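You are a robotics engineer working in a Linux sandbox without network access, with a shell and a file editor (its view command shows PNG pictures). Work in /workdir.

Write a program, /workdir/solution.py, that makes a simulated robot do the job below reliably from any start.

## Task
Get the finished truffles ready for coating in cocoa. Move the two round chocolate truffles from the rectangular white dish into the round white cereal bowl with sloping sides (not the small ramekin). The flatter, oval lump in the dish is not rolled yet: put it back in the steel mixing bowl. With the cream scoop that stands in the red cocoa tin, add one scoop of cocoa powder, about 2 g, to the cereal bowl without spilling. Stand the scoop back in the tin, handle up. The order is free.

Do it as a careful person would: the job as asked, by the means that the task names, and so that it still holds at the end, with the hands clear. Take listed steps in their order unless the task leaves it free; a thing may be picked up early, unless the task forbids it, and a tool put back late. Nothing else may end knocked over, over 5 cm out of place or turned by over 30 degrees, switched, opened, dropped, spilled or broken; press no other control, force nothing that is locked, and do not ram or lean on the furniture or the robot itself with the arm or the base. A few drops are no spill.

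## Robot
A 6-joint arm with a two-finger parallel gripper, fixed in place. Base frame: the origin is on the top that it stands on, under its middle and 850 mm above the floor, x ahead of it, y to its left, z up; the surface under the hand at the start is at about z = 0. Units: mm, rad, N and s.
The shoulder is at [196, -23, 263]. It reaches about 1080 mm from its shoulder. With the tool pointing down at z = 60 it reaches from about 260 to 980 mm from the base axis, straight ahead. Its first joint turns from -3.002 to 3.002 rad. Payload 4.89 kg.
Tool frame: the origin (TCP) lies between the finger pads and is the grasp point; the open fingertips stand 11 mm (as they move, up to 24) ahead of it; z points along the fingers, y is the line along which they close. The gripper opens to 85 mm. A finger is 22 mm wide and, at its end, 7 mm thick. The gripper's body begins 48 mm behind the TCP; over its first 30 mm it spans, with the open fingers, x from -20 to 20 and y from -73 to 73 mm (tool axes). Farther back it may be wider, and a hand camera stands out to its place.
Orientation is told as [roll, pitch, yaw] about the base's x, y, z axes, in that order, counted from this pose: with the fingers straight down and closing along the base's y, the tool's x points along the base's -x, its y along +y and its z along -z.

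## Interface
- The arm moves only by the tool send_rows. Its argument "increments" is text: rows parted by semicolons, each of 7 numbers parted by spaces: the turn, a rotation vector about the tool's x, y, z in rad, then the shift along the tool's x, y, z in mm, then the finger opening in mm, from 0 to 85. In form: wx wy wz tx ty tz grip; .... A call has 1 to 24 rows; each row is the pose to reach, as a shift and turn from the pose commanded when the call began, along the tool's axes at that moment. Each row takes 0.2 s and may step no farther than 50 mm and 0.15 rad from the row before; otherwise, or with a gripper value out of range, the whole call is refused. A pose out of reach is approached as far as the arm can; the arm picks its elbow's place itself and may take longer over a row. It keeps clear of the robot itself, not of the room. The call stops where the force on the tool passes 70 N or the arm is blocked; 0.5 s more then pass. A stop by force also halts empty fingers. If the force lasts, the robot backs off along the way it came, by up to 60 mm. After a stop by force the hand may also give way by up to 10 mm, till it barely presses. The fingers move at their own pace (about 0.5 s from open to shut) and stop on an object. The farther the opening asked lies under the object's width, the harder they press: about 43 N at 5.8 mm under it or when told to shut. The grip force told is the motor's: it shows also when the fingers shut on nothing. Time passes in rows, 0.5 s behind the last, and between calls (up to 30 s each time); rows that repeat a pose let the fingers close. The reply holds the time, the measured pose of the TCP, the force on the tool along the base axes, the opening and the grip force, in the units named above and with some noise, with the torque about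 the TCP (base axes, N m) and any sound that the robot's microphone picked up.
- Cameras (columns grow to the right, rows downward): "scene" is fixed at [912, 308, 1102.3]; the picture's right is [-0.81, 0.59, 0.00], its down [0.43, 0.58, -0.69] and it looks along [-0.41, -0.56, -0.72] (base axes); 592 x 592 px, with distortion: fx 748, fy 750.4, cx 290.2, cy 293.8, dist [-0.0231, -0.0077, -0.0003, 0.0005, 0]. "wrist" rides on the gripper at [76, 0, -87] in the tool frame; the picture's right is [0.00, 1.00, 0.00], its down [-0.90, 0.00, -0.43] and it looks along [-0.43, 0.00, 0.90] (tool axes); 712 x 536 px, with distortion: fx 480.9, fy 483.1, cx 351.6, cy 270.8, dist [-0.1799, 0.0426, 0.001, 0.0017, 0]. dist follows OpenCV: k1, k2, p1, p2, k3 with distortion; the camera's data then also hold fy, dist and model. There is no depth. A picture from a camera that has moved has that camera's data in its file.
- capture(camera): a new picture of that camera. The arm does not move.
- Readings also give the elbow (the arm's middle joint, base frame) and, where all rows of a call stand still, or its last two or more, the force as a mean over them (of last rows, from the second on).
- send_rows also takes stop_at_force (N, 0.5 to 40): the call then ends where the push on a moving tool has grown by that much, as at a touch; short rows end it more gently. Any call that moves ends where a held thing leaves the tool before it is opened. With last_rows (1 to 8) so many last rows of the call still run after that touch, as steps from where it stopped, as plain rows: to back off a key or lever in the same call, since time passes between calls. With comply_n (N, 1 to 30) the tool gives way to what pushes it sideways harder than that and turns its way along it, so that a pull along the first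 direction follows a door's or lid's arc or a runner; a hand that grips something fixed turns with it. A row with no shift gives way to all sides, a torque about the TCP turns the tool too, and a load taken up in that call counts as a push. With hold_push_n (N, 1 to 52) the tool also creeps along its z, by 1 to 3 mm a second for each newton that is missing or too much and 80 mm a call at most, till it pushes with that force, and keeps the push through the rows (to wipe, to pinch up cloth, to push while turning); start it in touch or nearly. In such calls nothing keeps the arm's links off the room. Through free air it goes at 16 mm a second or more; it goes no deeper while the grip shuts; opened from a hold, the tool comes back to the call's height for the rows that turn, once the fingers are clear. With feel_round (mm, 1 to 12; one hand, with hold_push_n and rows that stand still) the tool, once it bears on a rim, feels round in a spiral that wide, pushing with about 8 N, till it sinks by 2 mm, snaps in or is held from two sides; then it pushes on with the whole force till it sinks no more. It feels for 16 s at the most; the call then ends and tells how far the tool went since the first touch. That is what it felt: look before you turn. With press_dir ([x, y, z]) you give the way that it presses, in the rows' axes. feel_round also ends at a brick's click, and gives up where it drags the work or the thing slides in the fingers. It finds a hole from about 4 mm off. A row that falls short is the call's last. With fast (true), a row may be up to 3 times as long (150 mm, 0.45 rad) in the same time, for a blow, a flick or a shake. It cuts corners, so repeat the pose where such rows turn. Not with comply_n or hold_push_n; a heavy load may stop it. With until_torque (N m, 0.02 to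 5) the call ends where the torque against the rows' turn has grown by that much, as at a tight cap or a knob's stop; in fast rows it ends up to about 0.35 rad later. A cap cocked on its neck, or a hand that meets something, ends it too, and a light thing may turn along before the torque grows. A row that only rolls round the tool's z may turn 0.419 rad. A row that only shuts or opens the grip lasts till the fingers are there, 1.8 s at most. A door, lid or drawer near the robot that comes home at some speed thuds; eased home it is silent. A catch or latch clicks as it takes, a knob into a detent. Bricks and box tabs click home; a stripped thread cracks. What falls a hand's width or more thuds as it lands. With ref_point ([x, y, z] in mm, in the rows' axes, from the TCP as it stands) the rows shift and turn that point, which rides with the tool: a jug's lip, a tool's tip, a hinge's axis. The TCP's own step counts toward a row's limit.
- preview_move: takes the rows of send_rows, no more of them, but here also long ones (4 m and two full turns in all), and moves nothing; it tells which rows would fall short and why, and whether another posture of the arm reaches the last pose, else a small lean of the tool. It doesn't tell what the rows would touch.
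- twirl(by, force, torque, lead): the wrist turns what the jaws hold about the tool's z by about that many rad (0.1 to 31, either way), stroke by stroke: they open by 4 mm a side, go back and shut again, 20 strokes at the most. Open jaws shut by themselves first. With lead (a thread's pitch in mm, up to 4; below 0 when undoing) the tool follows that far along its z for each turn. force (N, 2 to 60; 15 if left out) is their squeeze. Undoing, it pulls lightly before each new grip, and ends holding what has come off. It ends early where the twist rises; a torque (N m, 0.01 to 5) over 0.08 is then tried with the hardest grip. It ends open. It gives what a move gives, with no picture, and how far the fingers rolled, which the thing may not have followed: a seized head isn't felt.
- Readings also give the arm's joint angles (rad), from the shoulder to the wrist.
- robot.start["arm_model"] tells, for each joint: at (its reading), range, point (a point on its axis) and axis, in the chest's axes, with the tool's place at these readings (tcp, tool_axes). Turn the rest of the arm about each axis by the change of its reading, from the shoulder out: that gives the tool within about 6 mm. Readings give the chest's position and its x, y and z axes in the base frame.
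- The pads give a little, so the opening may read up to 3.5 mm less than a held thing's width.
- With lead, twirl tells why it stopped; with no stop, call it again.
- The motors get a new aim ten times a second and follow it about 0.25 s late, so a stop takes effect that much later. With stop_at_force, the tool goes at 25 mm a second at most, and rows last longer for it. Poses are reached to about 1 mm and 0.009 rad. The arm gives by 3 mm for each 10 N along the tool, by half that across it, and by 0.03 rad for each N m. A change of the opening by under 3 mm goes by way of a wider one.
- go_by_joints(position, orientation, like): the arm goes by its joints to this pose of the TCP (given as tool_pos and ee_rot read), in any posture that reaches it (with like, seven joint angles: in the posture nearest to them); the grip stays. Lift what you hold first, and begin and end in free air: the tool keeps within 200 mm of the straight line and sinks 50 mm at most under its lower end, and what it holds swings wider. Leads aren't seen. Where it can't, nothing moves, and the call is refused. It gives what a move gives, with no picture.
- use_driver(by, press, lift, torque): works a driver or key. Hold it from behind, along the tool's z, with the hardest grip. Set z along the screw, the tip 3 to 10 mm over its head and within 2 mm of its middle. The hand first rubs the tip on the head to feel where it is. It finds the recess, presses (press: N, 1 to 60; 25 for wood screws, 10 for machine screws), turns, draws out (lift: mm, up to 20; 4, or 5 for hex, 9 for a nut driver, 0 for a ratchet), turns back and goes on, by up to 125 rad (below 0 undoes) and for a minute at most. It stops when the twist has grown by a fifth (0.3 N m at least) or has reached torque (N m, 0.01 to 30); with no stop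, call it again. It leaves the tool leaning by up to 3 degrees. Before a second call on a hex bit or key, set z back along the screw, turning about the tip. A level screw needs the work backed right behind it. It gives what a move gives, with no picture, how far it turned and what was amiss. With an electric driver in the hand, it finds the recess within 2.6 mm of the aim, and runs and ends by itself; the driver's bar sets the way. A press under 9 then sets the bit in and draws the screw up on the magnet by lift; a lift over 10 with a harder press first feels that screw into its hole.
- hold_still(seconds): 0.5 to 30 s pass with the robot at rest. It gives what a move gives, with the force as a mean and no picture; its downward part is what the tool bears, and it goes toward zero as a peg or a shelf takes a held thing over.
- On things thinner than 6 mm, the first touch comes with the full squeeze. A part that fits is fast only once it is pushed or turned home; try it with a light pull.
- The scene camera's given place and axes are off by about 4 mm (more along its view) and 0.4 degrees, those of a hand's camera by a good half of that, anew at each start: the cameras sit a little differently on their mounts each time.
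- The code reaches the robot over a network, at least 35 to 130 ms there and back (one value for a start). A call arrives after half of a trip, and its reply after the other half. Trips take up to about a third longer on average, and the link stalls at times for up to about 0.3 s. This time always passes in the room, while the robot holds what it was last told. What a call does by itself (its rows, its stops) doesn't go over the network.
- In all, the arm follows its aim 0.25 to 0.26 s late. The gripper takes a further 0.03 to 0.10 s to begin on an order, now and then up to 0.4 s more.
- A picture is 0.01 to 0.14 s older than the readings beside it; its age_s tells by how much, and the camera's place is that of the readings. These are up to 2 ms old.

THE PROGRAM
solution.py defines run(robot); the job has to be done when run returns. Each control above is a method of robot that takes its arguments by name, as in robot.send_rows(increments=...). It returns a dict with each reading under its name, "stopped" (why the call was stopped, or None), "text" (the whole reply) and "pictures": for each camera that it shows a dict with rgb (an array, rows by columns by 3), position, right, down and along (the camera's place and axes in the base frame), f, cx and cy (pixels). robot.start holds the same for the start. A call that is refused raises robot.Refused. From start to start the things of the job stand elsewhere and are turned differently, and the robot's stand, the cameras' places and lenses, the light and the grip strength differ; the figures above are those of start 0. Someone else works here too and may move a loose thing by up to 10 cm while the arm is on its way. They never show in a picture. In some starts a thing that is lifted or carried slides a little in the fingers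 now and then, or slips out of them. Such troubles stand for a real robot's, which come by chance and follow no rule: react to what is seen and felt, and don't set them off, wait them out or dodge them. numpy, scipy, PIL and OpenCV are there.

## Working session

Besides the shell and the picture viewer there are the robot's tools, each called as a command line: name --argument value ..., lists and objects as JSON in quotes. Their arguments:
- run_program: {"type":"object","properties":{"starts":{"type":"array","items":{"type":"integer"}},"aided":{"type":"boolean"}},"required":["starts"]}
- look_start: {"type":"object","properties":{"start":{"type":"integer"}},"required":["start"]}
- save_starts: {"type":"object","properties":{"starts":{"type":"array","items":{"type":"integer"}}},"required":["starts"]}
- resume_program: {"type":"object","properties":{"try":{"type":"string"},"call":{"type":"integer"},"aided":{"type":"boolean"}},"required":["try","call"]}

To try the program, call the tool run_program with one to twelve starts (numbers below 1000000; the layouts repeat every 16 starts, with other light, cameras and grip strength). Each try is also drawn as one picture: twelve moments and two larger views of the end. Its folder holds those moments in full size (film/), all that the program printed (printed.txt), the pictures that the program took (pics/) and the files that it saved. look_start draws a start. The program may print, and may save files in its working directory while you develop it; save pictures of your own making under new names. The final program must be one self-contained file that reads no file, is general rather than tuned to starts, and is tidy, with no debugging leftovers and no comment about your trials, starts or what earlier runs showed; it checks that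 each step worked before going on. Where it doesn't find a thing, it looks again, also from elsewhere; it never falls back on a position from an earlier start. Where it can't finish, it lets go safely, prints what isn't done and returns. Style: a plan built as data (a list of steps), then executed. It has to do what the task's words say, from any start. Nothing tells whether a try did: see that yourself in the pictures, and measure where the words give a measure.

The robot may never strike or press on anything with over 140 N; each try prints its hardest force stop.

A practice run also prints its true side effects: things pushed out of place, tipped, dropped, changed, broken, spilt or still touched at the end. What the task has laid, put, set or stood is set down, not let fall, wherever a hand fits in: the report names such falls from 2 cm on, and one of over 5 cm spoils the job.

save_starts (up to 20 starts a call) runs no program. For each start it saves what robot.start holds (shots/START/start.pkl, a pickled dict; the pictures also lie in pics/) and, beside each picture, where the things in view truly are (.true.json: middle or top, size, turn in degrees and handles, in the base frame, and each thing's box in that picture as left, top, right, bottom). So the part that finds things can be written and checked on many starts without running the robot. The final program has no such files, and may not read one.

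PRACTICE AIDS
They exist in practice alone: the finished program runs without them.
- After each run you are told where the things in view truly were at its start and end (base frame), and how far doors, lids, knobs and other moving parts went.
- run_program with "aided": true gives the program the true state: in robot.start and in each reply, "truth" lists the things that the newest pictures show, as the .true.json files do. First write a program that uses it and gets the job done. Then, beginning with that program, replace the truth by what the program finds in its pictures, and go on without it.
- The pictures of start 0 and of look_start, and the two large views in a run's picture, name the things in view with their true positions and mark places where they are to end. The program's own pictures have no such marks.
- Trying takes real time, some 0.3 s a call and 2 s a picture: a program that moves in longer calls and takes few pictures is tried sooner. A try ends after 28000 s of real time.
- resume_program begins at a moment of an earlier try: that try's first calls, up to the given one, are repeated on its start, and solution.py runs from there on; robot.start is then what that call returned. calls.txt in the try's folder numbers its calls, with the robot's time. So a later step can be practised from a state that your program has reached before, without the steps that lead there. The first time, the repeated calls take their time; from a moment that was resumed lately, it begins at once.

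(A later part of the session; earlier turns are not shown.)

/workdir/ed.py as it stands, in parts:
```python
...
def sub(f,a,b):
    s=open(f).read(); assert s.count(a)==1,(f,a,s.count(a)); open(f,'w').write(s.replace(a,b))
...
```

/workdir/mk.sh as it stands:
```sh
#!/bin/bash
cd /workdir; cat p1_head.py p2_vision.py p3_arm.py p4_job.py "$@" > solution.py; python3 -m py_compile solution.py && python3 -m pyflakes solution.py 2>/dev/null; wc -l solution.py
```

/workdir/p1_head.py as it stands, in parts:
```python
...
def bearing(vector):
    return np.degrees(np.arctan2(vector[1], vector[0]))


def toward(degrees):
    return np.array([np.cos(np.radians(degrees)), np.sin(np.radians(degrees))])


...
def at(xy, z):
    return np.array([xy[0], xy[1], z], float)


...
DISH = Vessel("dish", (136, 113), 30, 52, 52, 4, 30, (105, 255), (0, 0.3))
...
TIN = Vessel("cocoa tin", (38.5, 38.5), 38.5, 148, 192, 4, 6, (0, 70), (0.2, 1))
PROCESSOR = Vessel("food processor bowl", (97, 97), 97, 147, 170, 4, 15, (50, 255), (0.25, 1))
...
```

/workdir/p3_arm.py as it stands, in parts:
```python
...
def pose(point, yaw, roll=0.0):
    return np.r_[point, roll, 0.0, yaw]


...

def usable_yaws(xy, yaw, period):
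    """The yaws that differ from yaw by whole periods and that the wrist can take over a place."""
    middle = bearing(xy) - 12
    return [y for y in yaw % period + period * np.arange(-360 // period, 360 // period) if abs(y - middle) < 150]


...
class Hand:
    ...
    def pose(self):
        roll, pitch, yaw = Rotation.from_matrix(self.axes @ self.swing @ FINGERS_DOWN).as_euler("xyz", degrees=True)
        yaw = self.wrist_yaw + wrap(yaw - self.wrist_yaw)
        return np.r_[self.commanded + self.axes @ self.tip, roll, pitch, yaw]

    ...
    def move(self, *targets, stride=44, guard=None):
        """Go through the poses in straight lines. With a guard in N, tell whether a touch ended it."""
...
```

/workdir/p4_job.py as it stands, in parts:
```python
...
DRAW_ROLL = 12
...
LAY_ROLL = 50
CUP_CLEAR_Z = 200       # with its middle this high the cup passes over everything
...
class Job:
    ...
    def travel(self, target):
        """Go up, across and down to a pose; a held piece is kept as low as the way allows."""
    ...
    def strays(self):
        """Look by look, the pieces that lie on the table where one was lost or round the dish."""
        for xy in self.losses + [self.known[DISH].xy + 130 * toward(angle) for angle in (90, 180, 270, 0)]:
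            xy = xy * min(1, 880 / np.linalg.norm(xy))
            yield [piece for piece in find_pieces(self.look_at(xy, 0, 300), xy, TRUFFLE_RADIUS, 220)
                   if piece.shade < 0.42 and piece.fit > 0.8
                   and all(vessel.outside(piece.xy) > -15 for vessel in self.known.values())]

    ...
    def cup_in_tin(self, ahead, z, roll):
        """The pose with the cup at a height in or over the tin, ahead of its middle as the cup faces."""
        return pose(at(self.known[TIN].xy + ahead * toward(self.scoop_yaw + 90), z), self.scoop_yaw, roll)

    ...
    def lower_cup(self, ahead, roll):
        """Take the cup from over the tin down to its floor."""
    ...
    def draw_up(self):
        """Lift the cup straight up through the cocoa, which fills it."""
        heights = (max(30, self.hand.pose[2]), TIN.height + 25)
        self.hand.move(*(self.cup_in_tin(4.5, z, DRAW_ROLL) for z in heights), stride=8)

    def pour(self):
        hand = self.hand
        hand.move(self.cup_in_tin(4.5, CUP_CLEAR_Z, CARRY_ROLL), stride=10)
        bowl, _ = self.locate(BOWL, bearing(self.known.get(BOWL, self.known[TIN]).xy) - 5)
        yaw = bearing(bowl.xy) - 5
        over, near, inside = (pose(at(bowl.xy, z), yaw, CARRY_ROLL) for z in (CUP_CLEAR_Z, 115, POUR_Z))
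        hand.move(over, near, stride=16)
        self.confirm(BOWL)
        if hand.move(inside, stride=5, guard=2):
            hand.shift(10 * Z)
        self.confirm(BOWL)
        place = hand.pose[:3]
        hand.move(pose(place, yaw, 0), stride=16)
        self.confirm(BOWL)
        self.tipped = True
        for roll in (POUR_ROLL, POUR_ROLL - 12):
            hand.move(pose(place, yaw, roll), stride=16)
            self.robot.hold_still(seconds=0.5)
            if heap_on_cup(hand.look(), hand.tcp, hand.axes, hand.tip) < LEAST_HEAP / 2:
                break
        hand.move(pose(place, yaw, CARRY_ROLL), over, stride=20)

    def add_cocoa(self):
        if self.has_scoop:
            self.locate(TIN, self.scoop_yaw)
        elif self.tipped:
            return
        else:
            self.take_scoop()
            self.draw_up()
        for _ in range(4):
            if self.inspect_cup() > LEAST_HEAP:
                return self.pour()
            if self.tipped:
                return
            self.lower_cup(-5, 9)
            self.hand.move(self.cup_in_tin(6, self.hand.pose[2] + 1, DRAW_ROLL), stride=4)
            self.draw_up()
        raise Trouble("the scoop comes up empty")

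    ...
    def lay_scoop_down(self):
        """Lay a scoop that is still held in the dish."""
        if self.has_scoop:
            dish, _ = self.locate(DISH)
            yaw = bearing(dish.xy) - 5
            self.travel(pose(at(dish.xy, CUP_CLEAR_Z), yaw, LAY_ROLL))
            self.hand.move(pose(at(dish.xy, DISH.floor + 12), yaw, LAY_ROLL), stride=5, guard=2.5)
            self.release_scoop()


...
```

```bash
cd /workdir && cat p2_vision.py
```

```text
# ---------------------------------------------------------------------- seeing

class View:
    """One picture with its camera's geometry."""

    def __init__(self, picture, shift=(0, 0, 0)):
        self.rgb = np.asarray(picture["rgb"], np.float32)
        self.origin = np.add(picture["position"], shift)
        self.axes = np.array([picture["right"], picture["down"], picture["along"]], float)
        self.matrix = np.array([[picture["f"], 0, picture["cx"]],
                                [0, picture.get("fy", picture["f"]), picture["cy"]],
                                [0, 0, 1]], float)
        self.dist = np.array(picture.get("dist", np.zeros(5)), float)

    def project(self, points):
        """Pixels of points; those far out of view land outside the picture."""
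        local = (np.asarray(points, float) - self.origin) @ self.axes.T
        x, y = (local[..., i] / np.maximum(local[..., 2], 1) for i in (0, 1))
        k1, k2, p1, p2, k3 = self.dist
        r2 = x * x + y * y
        gain = 1 + r2 * (k1 + r2 * (k2 + r2 * k3))
        bent = np.stack([x * gain + 2 * p1 * x * y + p2 * (r2 + 2 * x * x),
                         y * gain + 2 * p2 * x * y + p1 * (r2 + 2 * y * y)], -1)
        pixels = bent * np.diag(self.matrix)[:2] + self.matrix[:2, 2]
        return np.where((r2 < 1.6)[..., None], pixels, -99.0)

    def rays(self, pixels):
        pixels = np.asarray(pixels, float).reshape(-1, 1, 2)
        flat = cv2.undistortPointsIter(pixels, self.matrix, self.dist, None, None,
                                       (cv2.TERM_CRITERIA_COUNT, 20, 0)).reshape(-1, 2)
        rays = np.c_[flat, np.ones(len(flat))] @ self.axes
        return rays / np.linalg.norm(rays, axis=1, keepdims=True)

    def on_plane(self, pixels, z):
        rays = self.rays(pixels)
        return self.origin + rays * ((z - self.origin[2]) / rays[:, 2:])

    def sample(self, points):
        """Colours at a 2-D array of points, and which of the points are in view."""
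        pixels = self.project(points).astype(np.float32)
        size = np.array(self.rgb.shape[1::-1])
        seen = ((pixels > 2) & (pixels < size - 3)).all(-1)
        return cv2.remap(self.rgb, pixels, None, cv2.INTER_LINEAR, borderMode=cv2.BORDER_REPLICATE), seen


def square(xy, z, reach, step):
    """A level square grid of points round xy; x grows with the columns."""
    ticks = np.arange(-reach, reach + step, step)
    x, y = np.meshgrid(ticks + xy[0], ticks + xy[1])
    return np.stack([x, y, np.full_like(x, z)], -1)


def lift(xy, z):
    return np.concatenate([xy, np.full(xy.shape[:-1] + (1,), z)], -1)


def saturation(colours):
    return 1 - colours.min(-1) / np.maximum(colours.max(-1), 1)


def edge_directions(colours, seen):
    """Direction of the edge at each pixel, as a double-angle vector of length up to 1."""
    image = cv2.GaussianBlur(np.sqrt(colours), (0, 0), 0.8)
    gx, gy = cv2.Sobel(image, cv2.CV_32F, 1, 0) / 8, cv2.Sobel(image, cv2.CV_32F, 0, 1) / 8
    xx, yy, xy = (cv2.GaussianBlur(t.sum(-1), (0, 0), 0.8) for t in (gx * gx, gy * gy, gx * gy))
    weight = (seen / (xx + yy + 0.12)).astype(np.float32)
    return (xx - yy) * weight, 2 * xy * weight


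def fit_rim(view, vessel):
    """The vessel moved onto the nearby edge, and the share of its rim in view that fits."""
    points, normals = vessel.outline()
    pixel = apart(view.origin, at(vessel.xy, vessel.height)) / view.matrix[0, 0]
    pose, share = np.r_[vessel.xy, vessel.angle, 0.0], 0.0
    for reach in (4 + 0.06 * vessel.half[0], 2 + 2 * pixel):
        axes = turn(Z, pose[2])[:2, :2].T
        arm, out = (1 + pose[3]) * points @ axes, normals @ axes
        offsets = np.arange(-reach, reach, pixel / 2)
        across = (pose[:2] + arm)[:, None] + offsets[None, :, None] * out[:, None]
        colours, seen = view.sample(lift(across, vessel.height))
        colours = cv2.GaussianBlur(np.sqrt(colours), (7, 1), 1.5)
        contrast = np.linalg.norm(np.gradient(colours, axis=1), axis=-1)
        seen = seen.all(1)
        usable = seen & (contrast.max(1) > 0.12)
        if usable.sum() < 30:
            return vessel, 0.0
        misfit = offsets[contrast.argmax(1)][usable]
        slopes = np.c_[out, np.radians(arm[:, 0] * out[:, 1] - arm[:, 1] * out[:, 0]), (arm * out).sum(1)][usable]
        change = np.zeros(4)
        for spread in np.geomspace(reach, max(pixel, 0.8), 12):
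            weighted = slopes.T / (1 + ((misfit - slopes @ change) / spread) ** 2)
            change = np.linalg.solve(weighted @ slopes + np.diag([0.01, 0.01, 0.1, 3000]), weighted @ misfit)
        pose += change
        share = (np.abs(misfit - slopes @ change) < 1.5 + pixel).sum() / seen.sum()
    return replace(vessel, xy=pose[:2], angle=pose[2], scale=1 + pose[3]), share * (abs(pose[3]) < 0.1)


def has_right_colour(view, vessel):
    points = vessel.outline()[0] @ turn(Z, vessel.angle)[:2, :2].T
    rings = vessel.xy + np.linspace(0.45, 0.85, 5)[:, None, None] * points
    colours, seen = view.sample(lift(rings, vessel.height))
    if not seen.any():
        return False
    colour = np.median(colours[seen], axis=0)
    return (vessel.brightness[0] <= colour.max() <= vessel.brightness[1]
            and vessel.saturation[0] <= saturation(colour) <= vessel.saturation[1])


def find_vessel(view, vessel, around, reach, others=()):
    """The vessel where the picture shows its rim near a place and clear of others, or None."""
    step = max(vessel.half[0] / 40, 1.8)
    grid = square(around, vessel.height, reach + 1.3 * vessel.half[0], step)
    colours, seen = view.sample(grid)
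    cos2, sin2 = edge_directions(colours, seen)
    points, normals = vessel.outline()
    best, best_angle = np.zeros(seen.shape, np.float32), np.zeros(seen.shape)
    margin = int(np.hypot(*vessel.half) / step) + 2
    cos2, sin2, visible = (np.pad(image, margin).astype(np.float32) for image in (cos2, sin2, seen))
    for angle in [0] if vessel.is_round else range(0, 180, 4):
        axes = turn(Z, angle)[:2, :2].T
        score, in_view = np.zeros_like(best), np.zeros_like(best)
        for (column, row), (nx, ny) in zip(np.rint(points @ axes / step).astype(int)[::2] + margin,
                                           (normals @ axes).astype(np.float32)[::2]):
            window = np.s_[row:row + len(best), column:column + len(best)]
            score += (nx * nx - ny * ny) * cos2[window] + 2 * nx * ny * sin2[window]
            in_view += visible[window]
        score /= np.maximum(in_view, 0.3 * len(points))
        best_angle[score > best] = angle
        best = np.maximum(best, score)
    best[np.linalg.norm(grid[..., :2] - around, axis=-1) > reach] = 0
    peaks = np.argwhere((best > 0.42) & (best == cv2.dilate(best, np.ones((15, 15)))))
    for row, column in sorted(peaks, key=lambda peak: -best[tuple(peak)])[:12]:
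        guess = replace(vessel, xy=grid[row, column, :2], angle=best_angle[row, column])
        is_free = all(other.outside(guess.xy) > 0.6 * vessel.half[1] for other in others)
        if is_free and has_right_colour(view, guess):
            found, share = fit_rim(view, guess)
            if share > 0.45:
                return found
    return None


@dataclass(frozen=True, eq=False)
class Piece:
    """A piece of chocolate as seen from above."""
    xy: np.ndarray
    length: float
    width: float
    angle: float           # of its long axis
    shade: float           # its brightness over that of what it lies on
    fit: float             # share of its outline that shows as a sharp edge

    @property
    def elongation(self):
        return self.length / self.width

    def across(self, yaw):
        """Its width between fingers that come with this yaw."""
        return self.width + (self.length - self.width) * np.sin(np.radians(self.angle - yaw)) ** 2


def trace_piece(view, xy, z):
    """The piece round a place, from the sharp edge of its outline, or None."""
    middle = at(xy, z)
    sight = (middle - view.origin) / apart(middle, view.origin)
    away = toward(bearing(sight))
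    stretch = np.eye(2) - (1 + 1 / sight[2]) * np.outer(away, away)
    angles, radii = np.arange(0, 360, 6.0), np.arange(0, 32, 0.4)
    spokes = toward(angles).T
    waves = np.c_[np.ones(len(angles)), spokes, toward(2 * angles).T]
    for _ in range(3):
        points = lift(xy + radii[None, :, None] * (spokes @ stretch)[:, None], z)
        colours, seen = view.sample(points)
        seen &= view.project(points)[..., 1] < FINGERTIP_ROW * len(view.rgb)
        if not seen[:, radii < 20].all():
            return None
        blue = grey_opening(colours[..., 2], (3, 11)) + 12
        rise = np.log(np.roll(blue, -3, 1) / np.roll(blue, 3, 1))
        rise *= seen & (radii > 8) & (radii < 29)
        edge = rise.argmax(1)
        shape = np.r_[np.median(radii[edge]), np.zeros(4)]
        for spread in (6, 4, 3, 2, 1.5, 1, 1):
            weighted = waves.T / (1 + ((radii[edge] - waves @ shape) / spread) ** 2)
            shape = np.linalg.solve(weighted @ waves, weighted @ radii[edge])
        xy = xy + shape[1:3] @ stretch
    sharp = (rise.max(1) > 0.22) & (np.abs(radii[edge] - waves @ shape) < 2.5)
    oval = np.hypot(*shape[3:])
    length, width = 2 * (shape[0] + oval), 2 * (shape[0] - oval)
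    if sharp.mean() < 0.6 or not (22 < width < 39 and 27 < length < min(52, 2 * width)):
        return None
    shade = np.median(colours[:, radii < 10, 0]) / np.median(colours[:, -1, 0])
    return Piece(xy, length, width, bearing(shape[3:]) / 2, shade, sharp.mean())


def find_pieces(view, around, z, reach):
    """The dark, truffle-sized things within reach of a place, taken to lie at height z."""
    grid = square(around, z, reach + 30, 1.0)
    colours, seen = view.sample(grid)
    blue = cv2.medianBlur(colours[..., 2].astype(np.uint8), 7)
    ground = cv2.morphologyEx(blue, cv2.MORPH_CLOSE, np.ones((56, 56)))
    shade = cv2.GaussianBlur(np.log((blue + 12.0) / (ground + 12.0)), (0, 0), 5)
    clear = seen & (view.project(grid)[..., 1] < FINGERTIP_ROW * len(view.rgb))
    spots = 6 * np.argwhere((clear & (shade < -0.4))[::6, ::6])
    traced, pieces = [], []
    for row, column in sorted(spots, key=lambda spot: shade[tuple(spot)])[:120]:
        xy = grid[row, column, :2]
        if not any(other.fit > 0.85 and apart(xy, other.xy) < 20 for other in traced):
            traced += filter(None, [trace_piece(view, xy, z)])
    for piece in sorted(traced, key=lambda piece: -piece.fit):
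        if all(apart(piece.xy, other.xy) > 22 for other in pieces):
            pieces.append(piece)
    return [piece for piece in pieces if apart(piece.xy, around) < reach]


def piece_in_hand(view, tcp, axes):
    """Where along the tool a piece between the pads seems to begin and end, or None."""
    ahead, across = np.meshgrid(np.arange(-30.0, 62), np.linspace(-7, 7, 9), indexing="ij")
    colours, _ = view.sample(tcp + np.stack([0 * ahead, across, ahead], -1) @ axes.T)
    dark = np.r_[False, median_filter(np.median(colours.max(-1), axis=1), 7) < 75, False]
    runs = np.flatnonzero(np.diff(dark)).reshape(-1, 2)
    for first, last in runs:
        near, far = ahead[first, 0], ahead[last - 1, 0]
        if far - near > 30 and near < 10 and far > 15:
            return np.array([near, far])
    return None


def outline_contrast(view, points, outwards, gap):
    """How much whiter the picture is just inside an outline than just outside it, from 0 to 1."""
    inner, seen = view.sample(points - gap * outwards)
    outer, _ = view.sample(points + gap * outwards)
    inner, outer = (np.maximum(colours[..., 2] - 0.4 * colours[..., 0], 0) for colours in (inner, outer))
    return (np.clip((inner - outer) / (inner + outer + 25), -0.1, 0.4) / 0.4 * seen).mean(-1)


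def handle_direction(ring, heading, tin):
    """From the ring down the handle, for a scoop whose cup is in the middle of the tin."""
    lean = tin.xy + 1.3 * np.moveaxis(toward(heading), 0, -1) - ring[..., :2]
    drop = np.sqrt(np.maximum(CUP_REACH ** 2 - (lean ** 2).sum(-1, keepdims=True), 1))
    return np.concatenate([lean, -drop], -1) / CUP_REACH


def ring_fit(views, tin, guesses, gap):
    """For each guess (x, y, z, heading) of the scoop's ring, how well the pictures agree."""
    ring, heading = guesses[:, :3], guesses[:, 3]
    along = handle_direction(ring, heading, tin)
    side = np.cross(lift(toward(heading).T, 0), along)
    side /= np.linalg.norm(side, axis=1, keepdims=True)
    cos, sin = toward(np.arange(25, 336, 5.0))[:, None, :, None]
    radial = cos * along[:, None] + sin * side[:, None]
    tangent = cos * side[:, None] - sin * along[:, None]
    middle = ring[:, None] + RING_RADIUS * radial
    fits = []
    for view in views:
        out = np.cross(tangent, middle - view.origin)
        out *= np.sign((out * radial).sum(-1, keepdims=True)) / np.linalg.norm(out, axis=-1, keepdims=True)
        fits.append(outline_contrast(view, middle + RING_TUBE * out, out, gap))
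    return np.mean(fits, axis=0)


def find_ring(views, tin):
    """Middle of the scoop's ring above the tin, the way its cup faces, and how well that fits."""
    lean, radius, z, twist = (grid.ravel() for grid in np.meshgrid(
        np.arange(0, 360, 4.0), np.arange(28, 44, 3.0), np.arange(168, 187, 4.5), np.arange(-60, 61, 20.0)))
    guesses = np.c_[tin.xy + radius[:, None] * toward(lean).T, z, lean - 180 + twist]
    fits = np.concatenate([ring_fit(views, tin, part, 2.5) for part in np.array_split(guesses, 10)])
    best = guesses[(fits - 0.008 * (z - z.min()) - 0.002 * np.abs(twist)).argmax()]
    moves = np.stack(np.meshgrid(*[np.arange(-3, 4)] * 4), -1).reshape(-1, 4) * [1, 1, 1, 4]
    for size, gap in ((1.5, 2.5), (0.8, 1.8), (0.4, 1.2), (0.2, 1.2)):
        guesses = best + size * moves
        fits = ring_fit(views, tin, guesses, gap)
        best = guesses[fits > fits.max() - 0.01].mean(0)
    return best[:3], wrap(best[3]), fits.max()


def find_cup(view, tcp, axes, expected):
    """The cup's middle in tool axes, seen from the side against the tin's mouth, or None."""
    swing, sway = (grid.ravel() for grid in np.meshgrid(np.arange(-45, 46, 1.0), np.arange(-8, 8.1, 0.5)))
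    places = np.c_[swing, sway + expected[1], np.sqrt(np.dot(expected, expected) - swing ** 2)]
    middles = tcp + places @ axes.T
    sideways = np.cross(axes[:, 1], middles - view.origin)
    sideways /= np.linalg.norm(sideways, axis=1, keepdims=True)
    cos, sin = toward(np.arange(-85, 86, 5.0))[:, None, :, None]
    out = sin * sideways[:, None] - cos * axes[:, 1]
    fits = outline_contrast(view, middles[:, None] + (CUP_RADIUS - 1.5) * out, out, 2.0)
    return places[fits > fits.max() - 0.03].mean(0) if fits.max() > 0.55 else None


def is_cocoa(colours, white):
    """Which colours are those of cocoa powder, given that of something white beside it."""
    red, green, blue = np.moveaxis(np.maximum(colours, 1) / white, -1, 0)
    return (red > 0.24) & (red < 0.8) & (green > 0.48 * red) & (green < 0.8 * red) & (blue > 0.78 * green)


def heap_on_cup(view, tcp, axes, cup):
    """Area in square mm of the cocoa that stands over the cup's rim, seen from the side."""
    middle = tcp + axes @ cup
    sideways = np.cross(axes[:, 1], middle - view.origin)
    sideways /= np.linalg.norm(sideways)
    across, over = np.meshgrid(np.arange(-24, 24, 0.5), np.arange(-12, 18, 0.5))
    colours, _ = view.sample(middle + across[..., None] * sideways + over[..., None] * axes[:, 1])
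    white = np.median(colours[(over < -6) & (np.abs(across) < 10)], axis=0)
    cocoa = cv2.morphologyEx(np.uint8(is_cocoa(colours, white) & (over > -3)), cv2.MORPH_OPEN, np.ones((4, 4)))
    return cocoa.sum() / 4


def brown_area(view, bowl):
    """Area in square mm that chocolate and cocoa cover in the cereal bowl."""
    grid = square(bowl.xy, 16, 55, 0.5)
    colours = cv2.medianBlur(view.sample(grid)[0], 5)
    inside = np.linalg.norm(grid[..., :2] - bowl.xy, axis=-1) < 55
    red, green, blue = np.moveaxis(colours / np.percentile(colours[inside], 75, axis=0), -1, 0)
    brown = np.uint8(((blue < 0.25) | (green < 0.85 * red)) & inside)
    return cv2.morphologyEx(brown, cv2.MORPH_CLOSE, np.ones((9, 9))).sum() / 4
```

```bash
cd /workdir && cat dev_dip.py && cat dev_force.py && cat dev.py keys.py && cat dev_dose.py && cat ed.py
```

```text
def _dips(job):
    h = job.hand; out = []; dish, _ = job.locate(DISH); v = _case(job) % 3
    for k, off in enumerate([(-52, -40), (-52, 22), (-52, 80), (40, -62)]):
        if k == 0: job.take_scoop(); job.draw_up(); yaw0 = job.scoop_yaw
        else:
            if v == 2: job.scoop_yaw = yaw0 + (90, 0, 90)[k - 1]
            job.locate(TIN, job.scoop_yaw); job.inspect_cup(); job.lower_cup(-8, 6); z = h.pose[2] + 1
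            if v == 1: h.move(job.cup_in_tin(22, z, 21), job.cup_in_tin(22, z + 15, 24), job.cup_in_tin(-10, z + 25, 6), job.cup_in_tin(-10, z, 5), stride=5)
            h.move(job.cup_in_tin(22, z, 21), stride=4)
            h.move(job.cup_in_tin(22, z + 35, 28), job.cup_in_tin(12, 110, 28), job.cup_in_tin(4.5, 173, 28), stride=8)
            import pickle; pickle.dump((h.robot.capture(camera='scene')['pictures']['scene'], h.pose), open(f'pre{k}.pkl', 'wb'))
        heap = job.inspect_cup()
        h.move(job.cup_in_tin(4.5, CUP_CLEAR_Z, CARRY_ROLL), stride=10)
        h.move(pose(at(job.known[TIN].xy, CUP_CLEAR_Z), -40, 35), stride=16)
        import pickle; pickle.dump((h.robot.capture(camera='scene')['pictures']['scene'], h.pose), open(f'cup{k}.pkl', 'wb'))
        xy = dish.xy + off; yaw = bearing(xy) - 5
        h.move(pose(at(xy, 170), yaw, 30), pose(at(xy, 69), yaw, 30), stride=16)
        h.move(pose(at(xy, 69), yaw, -45), stride=16); h.robot.hold_still(seconds=0.5)
        h.move(pose(at(xy, 69), yaw, 30), pose(at(xy, 170), yaw, 30), stride=20)
        out.append(dict(k=k, v=v, heap=float(heap), xy=list(xy))); json.dump(out, open('d.json', 'w'))
def _case(job):
    p = job.robot.start['pictures']['scene']; return _KEYS['%.1f_%.1f' % (p['f'], p['cx'])] - 200
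def _see(job): job.locate(DISH)
PLAN = PLAN[:2] + [Step('dips', _dips, attempts=1), PLAN[8], Step('see', _see)]

_S = {'step': '', 'done': False, 'case': None}
def _drop(job, to):
    h = job.hand; _S['done'] = True
    _move(h, to, stride=15); o = h.opening; h.grip(max(o, h.width) + 14); h.grip(o)
    _p('FORCED DROP at', h.tcp); raise Trouble('a held thing left the tool')
_move = Hand.move
def _m(h, *t, **k):
    job, c, st = _S['job'], _S['case'], _S['step']; p = h.pose; e = t[-1]
    mid = lambda f, a=p: a + f * (e - a)
    if not _S['done']:
        rise = e[2] - p[2] > 60 and apart(p[:2], e[:2]) < 15; far = apart(p[:2], e[:2]) > 120
        if job.load:
            if c == 0 and 'lump' in st and rise: _drop(job, mid(0.5))
            if c == 1 and 'lump' in st and far: _drop(job, np.r_[mid(0.5)[:2], 158, mid(0.5)[3:]])
            if c == 2 and 'first' in st and rise: _drop(job, mid(0.8))
            if c == 3 and 'first' in st and far: _drop(job, np.r_[job.known[DISH].xy + [-90, 160], 116, p[3:]])
            if c == 4 and 'second' in st and far: _drop(job, np.r_[job.known[BOWL].xy + [10, -25], 125, p[3:]])
            if c == 12 and 'second' in st and far: _drop(job, np.r_[job.known[DISH].xy + [0, 108], 116, p[3:]])
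            if c == 13 and 'first' in st and far: _drop(job, np.r_[job.known[BOWL].xy + [0, -90], 116, p[3:]])
        if job.has_scoop:
            if c == 5 and rise: _drop(job, mid(0.25))
            if c == 6 and rise: _drop(job, mid(0.8))
            if c == 8 and 'stand' in st and k.get('guard'): _drop(job, p)
    return _move(h, *t, **k)
Hand.move = _m
_heap0 = heap_on_cup
def heap_on_cup(*a):
    r = _heap0(*a)
    if _S['case'] in (7, 14, 15) and not _S['done']: _S['done'] = True; return 0
    return r
_lower = Job.lower_cup
def _l(job, *a):
    if _S['case'] == 9: raise Trouble('forced')
    return _lower(job, *a)
Job.lower_cup = _l
_fv = find_vessel
def find_vessel(view, *a):
    if _S['case'] == 10 and view.rgb.shape[0] == view.rgb.shape[1]: return None
    return _fv(view, *a)
_carry2 = carry_out
def carry_out(job, step):
    p = job.robot.start['pictures']['scene']
    _S.update(step=step.name, job=job, case=_KEYS['%.1f_%.1f' % (p['f'], p['cx'])] - 200)
    if _S['case'] == 11:
        for k, v in job.known.items(): job.known[k] = replace(v, xy=v.xy + 95 * toward(np.random.uniform(0, 360)))
    return _carry2(job, step)


# ---- practice only
import sys, time, json
np.set_printoptions(suppress=True)
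_log = open('log.txt', 'w')
def _p(*a): print(*a, file=_log, flush=True)
def _wrap(name):
    f = globals()[name]
    def g(*a, **k):
        r = f(*a, **k); _p('   ', name, _short(r)); return r
    globals()[name] = g
def _short(r):
    if isinstance(r, Vessel): return f'{r.name} {r.xy.round(1)} s{r.scale:.3f}'
    if isinstance(r, Piece): return f'({r.xy.round(1)} {r.length:.1f}x{r.width:.1f} a{r.angle:.0f} s{r.shade:.2f})'
    if isinstance(r, (list, tuple)): return ' '.join(map(_short, r))
    return str(None if r is None else np.round(r, 2))
for _n in ('find_vessel', 'find_pieces', 'piece_in_hand', 'find_ring', 'find_cup', 'heap_on_cup', 'brown_area'): _wrap(_n)
_confirm = Job.confirm
def _c(job, kind):
    look = job.hand.look
    def l():
        v = look(); f, sh = fit_rim(v, job.known[kind]); _p('    confirm', kind.name, (f.xy - job.known[kind].xy).round(1), round(sh, 2)); return v
    job.hand.look = l
    try: return _confirm(job, kind)
    finally: del job.hand.look
Job.confirm = _c
class _Spy:
    def __init__(s, r): s.r = r; s.start = r.start; s.Refused = r.Refused; s.n = 0
    def __getattr__(s, n):
        def g(**k):
            s.n += 1; r = getattr(s.r, n)(**k)
            if n == 'capture': _p(s.n, 'capture', k['camera'])
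            elif n == 'send_rows': _p(s.n, r['clock'], r['tool_pos'], np.degrees(r['ee_rot']).round(1), 'c', k['increments'].split()[-1], 'w', r['width'], r['gripper_force'], 'F', r['force'], 'rows', k['increments'].count(';') + 1, k.get('stop_at_force', ''), r['stopped'] or '')
            return r
        return g
_run, _carry = run, carry_out
def carry_out(job, step):
    _p('==', step.name); r = _carry(job, step)
    if 'align' in step.name: _p('camera error', job.hand.camera_error.round(1))
    return r
def run(robot): _run(_Spy(robot))

_KEYS = {'565.8_290.2': 200, '491.8_290.2': 201, '595.6_290.2': 202, '575.8_290.2': 203, '474.5_290.2': 204, '601.6_290.2': 205, '566.6_290.2': 206, '570.8_290.2': 207, '597.2_290.2': 208, '763.6_290.2': 209, '777.0_290.2': 210, '507.8_290.2': 211, '719.4_290.2': 212, '580.8_290.2': 213, '494.0_290.2': 214, '456.3_290.2': 215, '575.0_290.2': 216, '521.7_290.2': 217, '497.1_290.2': 218, '476.1_290.2': 219}

NW = 22
_pour_log = []
def _weigh(job):
    job.take_scoop(); job.scoop_yaw = job.hand.pose[5]
    job.fill_scoop()
    job.hand.move(job.cup_in_tin(4.5, CUP_CLEAR_Z, CARRY_ROLL), stride=10)
    W = [job.robot.hold_still(seconds=30)['mean force'][2] for _ in range(NW)]
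    json.dump(W, open('w.json', 'w'))
    job.inspect_cup()
    job.pour()
def _heap(job):
    b, v = job.locate(BOWL); cocoa_in_bowl(v, b)
    job.look_at(b.xy, 10, 170, bearing(b.xy) + 45)
PLAN = PLAN[:2] + [Step('weigh', _weigh, attempts=1), PLAN[7], Step('heap', _heap, attempts=1)]
import re
def sub(f,a,b):
    s=open(f).read(); assert s.count(a)==1,(f,a,s.count(a)); open(f,'w').write(s.replace(a,b))
def between(f,a,b,new):
    s=open(f).read(); i=s.index(a); j=s.index(b,i) if b else len(s); open(f,'w').write(s[:i]+new+s[j:])
H='p1_head.py';V='p2_vision.py';A='p3_arm.py';J='p4_job.py'
```

```bash
cd /workdir && cat > e1.py <<'EOF'
from ed import *
sub(J, '''            self.lower_cup(-5, 9)
            self.hand.move(self.cup_in_tin(6, self.hand.pose[2] + 1, DRAW_ROLL), stride=4)
            self.draw_up()
''', '''            self.dig()
''')
sub(J, '''    def pour(self):
''', '''    def dig(self):
        """Fill an empty cup: sweep it twice across the tin's floor and bring it up along the wall."""
        self.lower_cup(-8, 6)
        z = self.hand.pose[2] + 1
        sweeps = ((22, z, 21), (22, z + 15, 24), (-10, z + 25, 6), (-10, z, 5), (22, z, 21))
        rise = ((22, z + 35, 28), (12, 110, 28), (4.5, TIN.height + 25, 28))
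        for way, stride in ((sweeps, 5), (rise, 8)):
            self.hand.move(*(self.cup_in_tin(*point) for point in way), stride=stride)

    def pour(self):
''')
sub(A, '''def usable_yaws(''', '''def within_reach(xy, radius=880):
    """The place, or the nearest to it at which the arm can also rise high."""
    return xy * min(1, radius / np.linalg.norm(xy))


def usable_yaws(''')
sub(J, '''            xy = xy * min(1, 880 / np.linalg.norm(xy))
''', '''            xy = within_reach(xy)
''')
sub(J, '''            yaw = bearing(dish.xy) - 5
            self.travel(pose(at(dish.xy, CUP_CLEAR_Z), yaw, LAY_ROLL))
            self.hand.move(pose(at(dish.xy, DISH.floor + 12), yaw, LAY_ROLL), stride=5, guard=2.5)
''', '''            xy, yaw = within_reach(dish.xy, 840), bearing(dish.xy) - 5
            self.travel(pose(at(xy, CUP_CLEAR_Z), yaw, LAY_ROLL))
            self.hand.move(pose(at(xy, DISH.floor + 12), yaw, LAY_ROLL), stride=5, guard=2.5)
''')
sub('dev_force.py', '''        for k, v in job.known.items(): job.known[k] = replace(v, xy=v.xy + 95 * toward(np.random.uniform(0, 360)))
''', '''        for k, v in job.known.items():
            if k is not PROCESSOR and not any(v is s for s in _SH):
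                job.known[k] = replace(v, xy=v.xy + 95 * toward(np.random.uniform(0, 360))); _SH.append(job.known[k])
''')
sub('dev_force.py', "_carry2 = carry_out\n", "_carry2 = carry_out; _SH = []\n")
EOF
python3 e1.py && ./mk.sh dev.py keys.py dev_force.py
cat > rad.py <<'EOF'
import json,glob,numpy as np
for s in range(16):
    f=glob.glob(f'shots/{s}/pics/*scene*.true.json')[0]
    t=json.load(open(f))
    if s==0: print(json.dumps(t)[:2500])
EOF
python3 rad.py
```

```text
1196 solution.py
{"time_s": 0.0, "things": [{"name": "chocolate truffle", "centre": [688.0, -537.0, 20.0], "corners": [[705.0, -541.0, 21.0], [693.0, -521.0, 20.0], [672.0, -534.0, 19.0], [683.0, -554.0, 20.0]], "top_z": 36.0, "box": [105, 372, 124, 391]}, {"name": "cereal bowl", "centre": [636.0, -379.0, 34.0], "size": [150.0, 148.0, 68.0], "yaw": 5.0, "tilt": 0, "foot_top_z": [0.0, 68.0], "box": [136, 375, 227, 455]}, {"name": "chocolate truffle", "centre": [683.0, -587.0, 21.0], "corners": [[697.0, -596.0, 19.0], [693.0, -574.0, 22.0], [671.0, -577.0, 15.0], [674.0, -601.0, 19.0]], "top_z": 36.0, "box": [95, 353, 114, 371]}, {"name": "truffle mix lump", "centre": [633.0, -636.0, 16.0], "corners": [[648.0, -647.0, 16.0], [641.0, -616.0, 17.0], [617.0, -624.0, 16.0], [630.0, -655.0, 19.0]], "top_z": 28.0, "box": [107, 326, 128, 344]}, {"name": "steel mixing bowl", "centre": [248.0, -574.0, 55.0], "size": [245.0, 245.0, 110.0], "yaw": 81.0, "tilt": 0, "foot_top_z": [0.0, 110.0], "box": [237, 197, 361, 299]}, {"name": "cream scoop", "centre": [507.0, -150.0, 96.0], "size": [194.0, 44.0, 22.0], "yaw": 180.0, "tilt": 75, "foot_top_z": [-1.0, 192.0], "box": [318, 415, 349, 472]}, {"name": "red cocoa tin", "centre": [530.0, -150.0, 74.0], "size": [78.0, 78.0, 148.0], "yaw": -90.0, "tilt": 0, "foot_top_z":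 [0.0, 148.0], "box": [290, 427, 344, 521]}, {"name": "chocolate truffle mix", "centre": [246.0, -572.0, 17.0], "corners": [[282.0, -535.0, 14.0], [237.0, -515.0, 19.0], [205.0, -611.0, 16.0], [267.0, -621.0, 14.0]], "top_z": 33.0, "box": [274, 251, 324, 277]}, {"name": "food processor bowl", "centre": [333.0, -261.0, 73.0], "size": [196.0, 247.0, 147.0], "yaw": -155.0, "tilt": 0, "foot_top_z": [0.0, 147.0], "box": [298, 298, 435, 431]}, {"name": "wooden spatula", "centre": [367.0, -249.0, 85.0], "size": [226.0, 38.0, 7.0], "yaw": 10.0, "tilt": 44, "foot_top_z": [4.0, 166.0], "box": [324, 373, 386, 385]}]}
```

```bash
cd /workdir && cat > rad.py <<'EOF'
import json,glob,numpy as np
for s in range(16):
    f=glob.glob(f'shots/{s}/pics/*scene*.true.json')[0]
    t=json.load(open(f))['things']
    print(s,'  '.join(f"{x['name'].split()[-1][:5] if 'bowl' not in x['name'] else x['name'][:5]} {np.hypot(*x['centre'][:2]):.0f}/{np.degrees(np.arctan2(x['centre'][1],x['centre'][0])):.0f}" for x in sorted(t,key=lambda x:x['name']) if x['name'] in ('chocolate truffle','truffle mix lump','cereal bowl','red cocoa tin','steel mixing bowl') or 'dish' in x['name']))
EOF
python3 rad.py
```

```text
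0 cerea 740/-31  truff 873/-38  truff 901/-41  tin 551/-16  steel 625/-67  lump 897/-45
1 cerea 744/-23  truff 873/-38  truff 901/-41  tin 551/-16  steel 715/-67  lump 897/-45
2 cerea 698/-26  truff 843/-35  truff 869/-38  tin 539/-11  steel 538/-74  lump 863/-43
3 cerea 723/-19  truff 873/-38  truff 901/-41  tin 551/-16  steel 671/-59  lump 897/-45
4 cerea 679/-21  truff 816/-32  truff 839/-36  tin 532/-5  steel 523/-72  lump 829/-40
5 cerea 687/-20  truff 815/-32  truff 839/-35  tin 532/-5  steel 606/-60  lump 829/-40  dish 825/-39
6 cerea 723/-24  truff 843/-35  truff 869/-38  tin 539/-11  steel 547/-73  lump 863/-43
7 cerea 668/-28  truff 843/-35  truff 869/-38  tin 539/-11  steel 585/-73  lump 863/-43
8 cerea 694/-28  truff 873/-38  truff 901/-41  tin 551/-16  steel 661/-68  lump 897/-45
9 cerea 688/-23  truff 843/-35  truff 869/-38  tin 539/-11  steel 665/-61  lump 863/-43  dish 857/-42
10 cerea 710/-30  truff 873/-38  truff 901/-41  tin 551/-16  steel 662/-65  lump 897/-45
11 cerea 710/-20  truff 816/-32  truff 839/-36  tin 532/-5  steel 583/-61  lump 829/-40
12 cerea 662/-28  truff 843/-35  truff 869/-38  tin 539/-11  steel 657/-63  lump 863/-43  dish 857/-42
13 cerea 653/-24  truff 843/-35  truff 869/-38  tin 539/-11  steel 635/-60  lump 863/-43
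14 cerea 629/-25  truff 843/-35  truff 869/-38  tin 539/-11  steel 677/-62  lump 863/-43
15 cerea 724/-27  truff 843/-35  truff 869/-38  tin 539/-11  steel 577/-73  lump 863/-43
```

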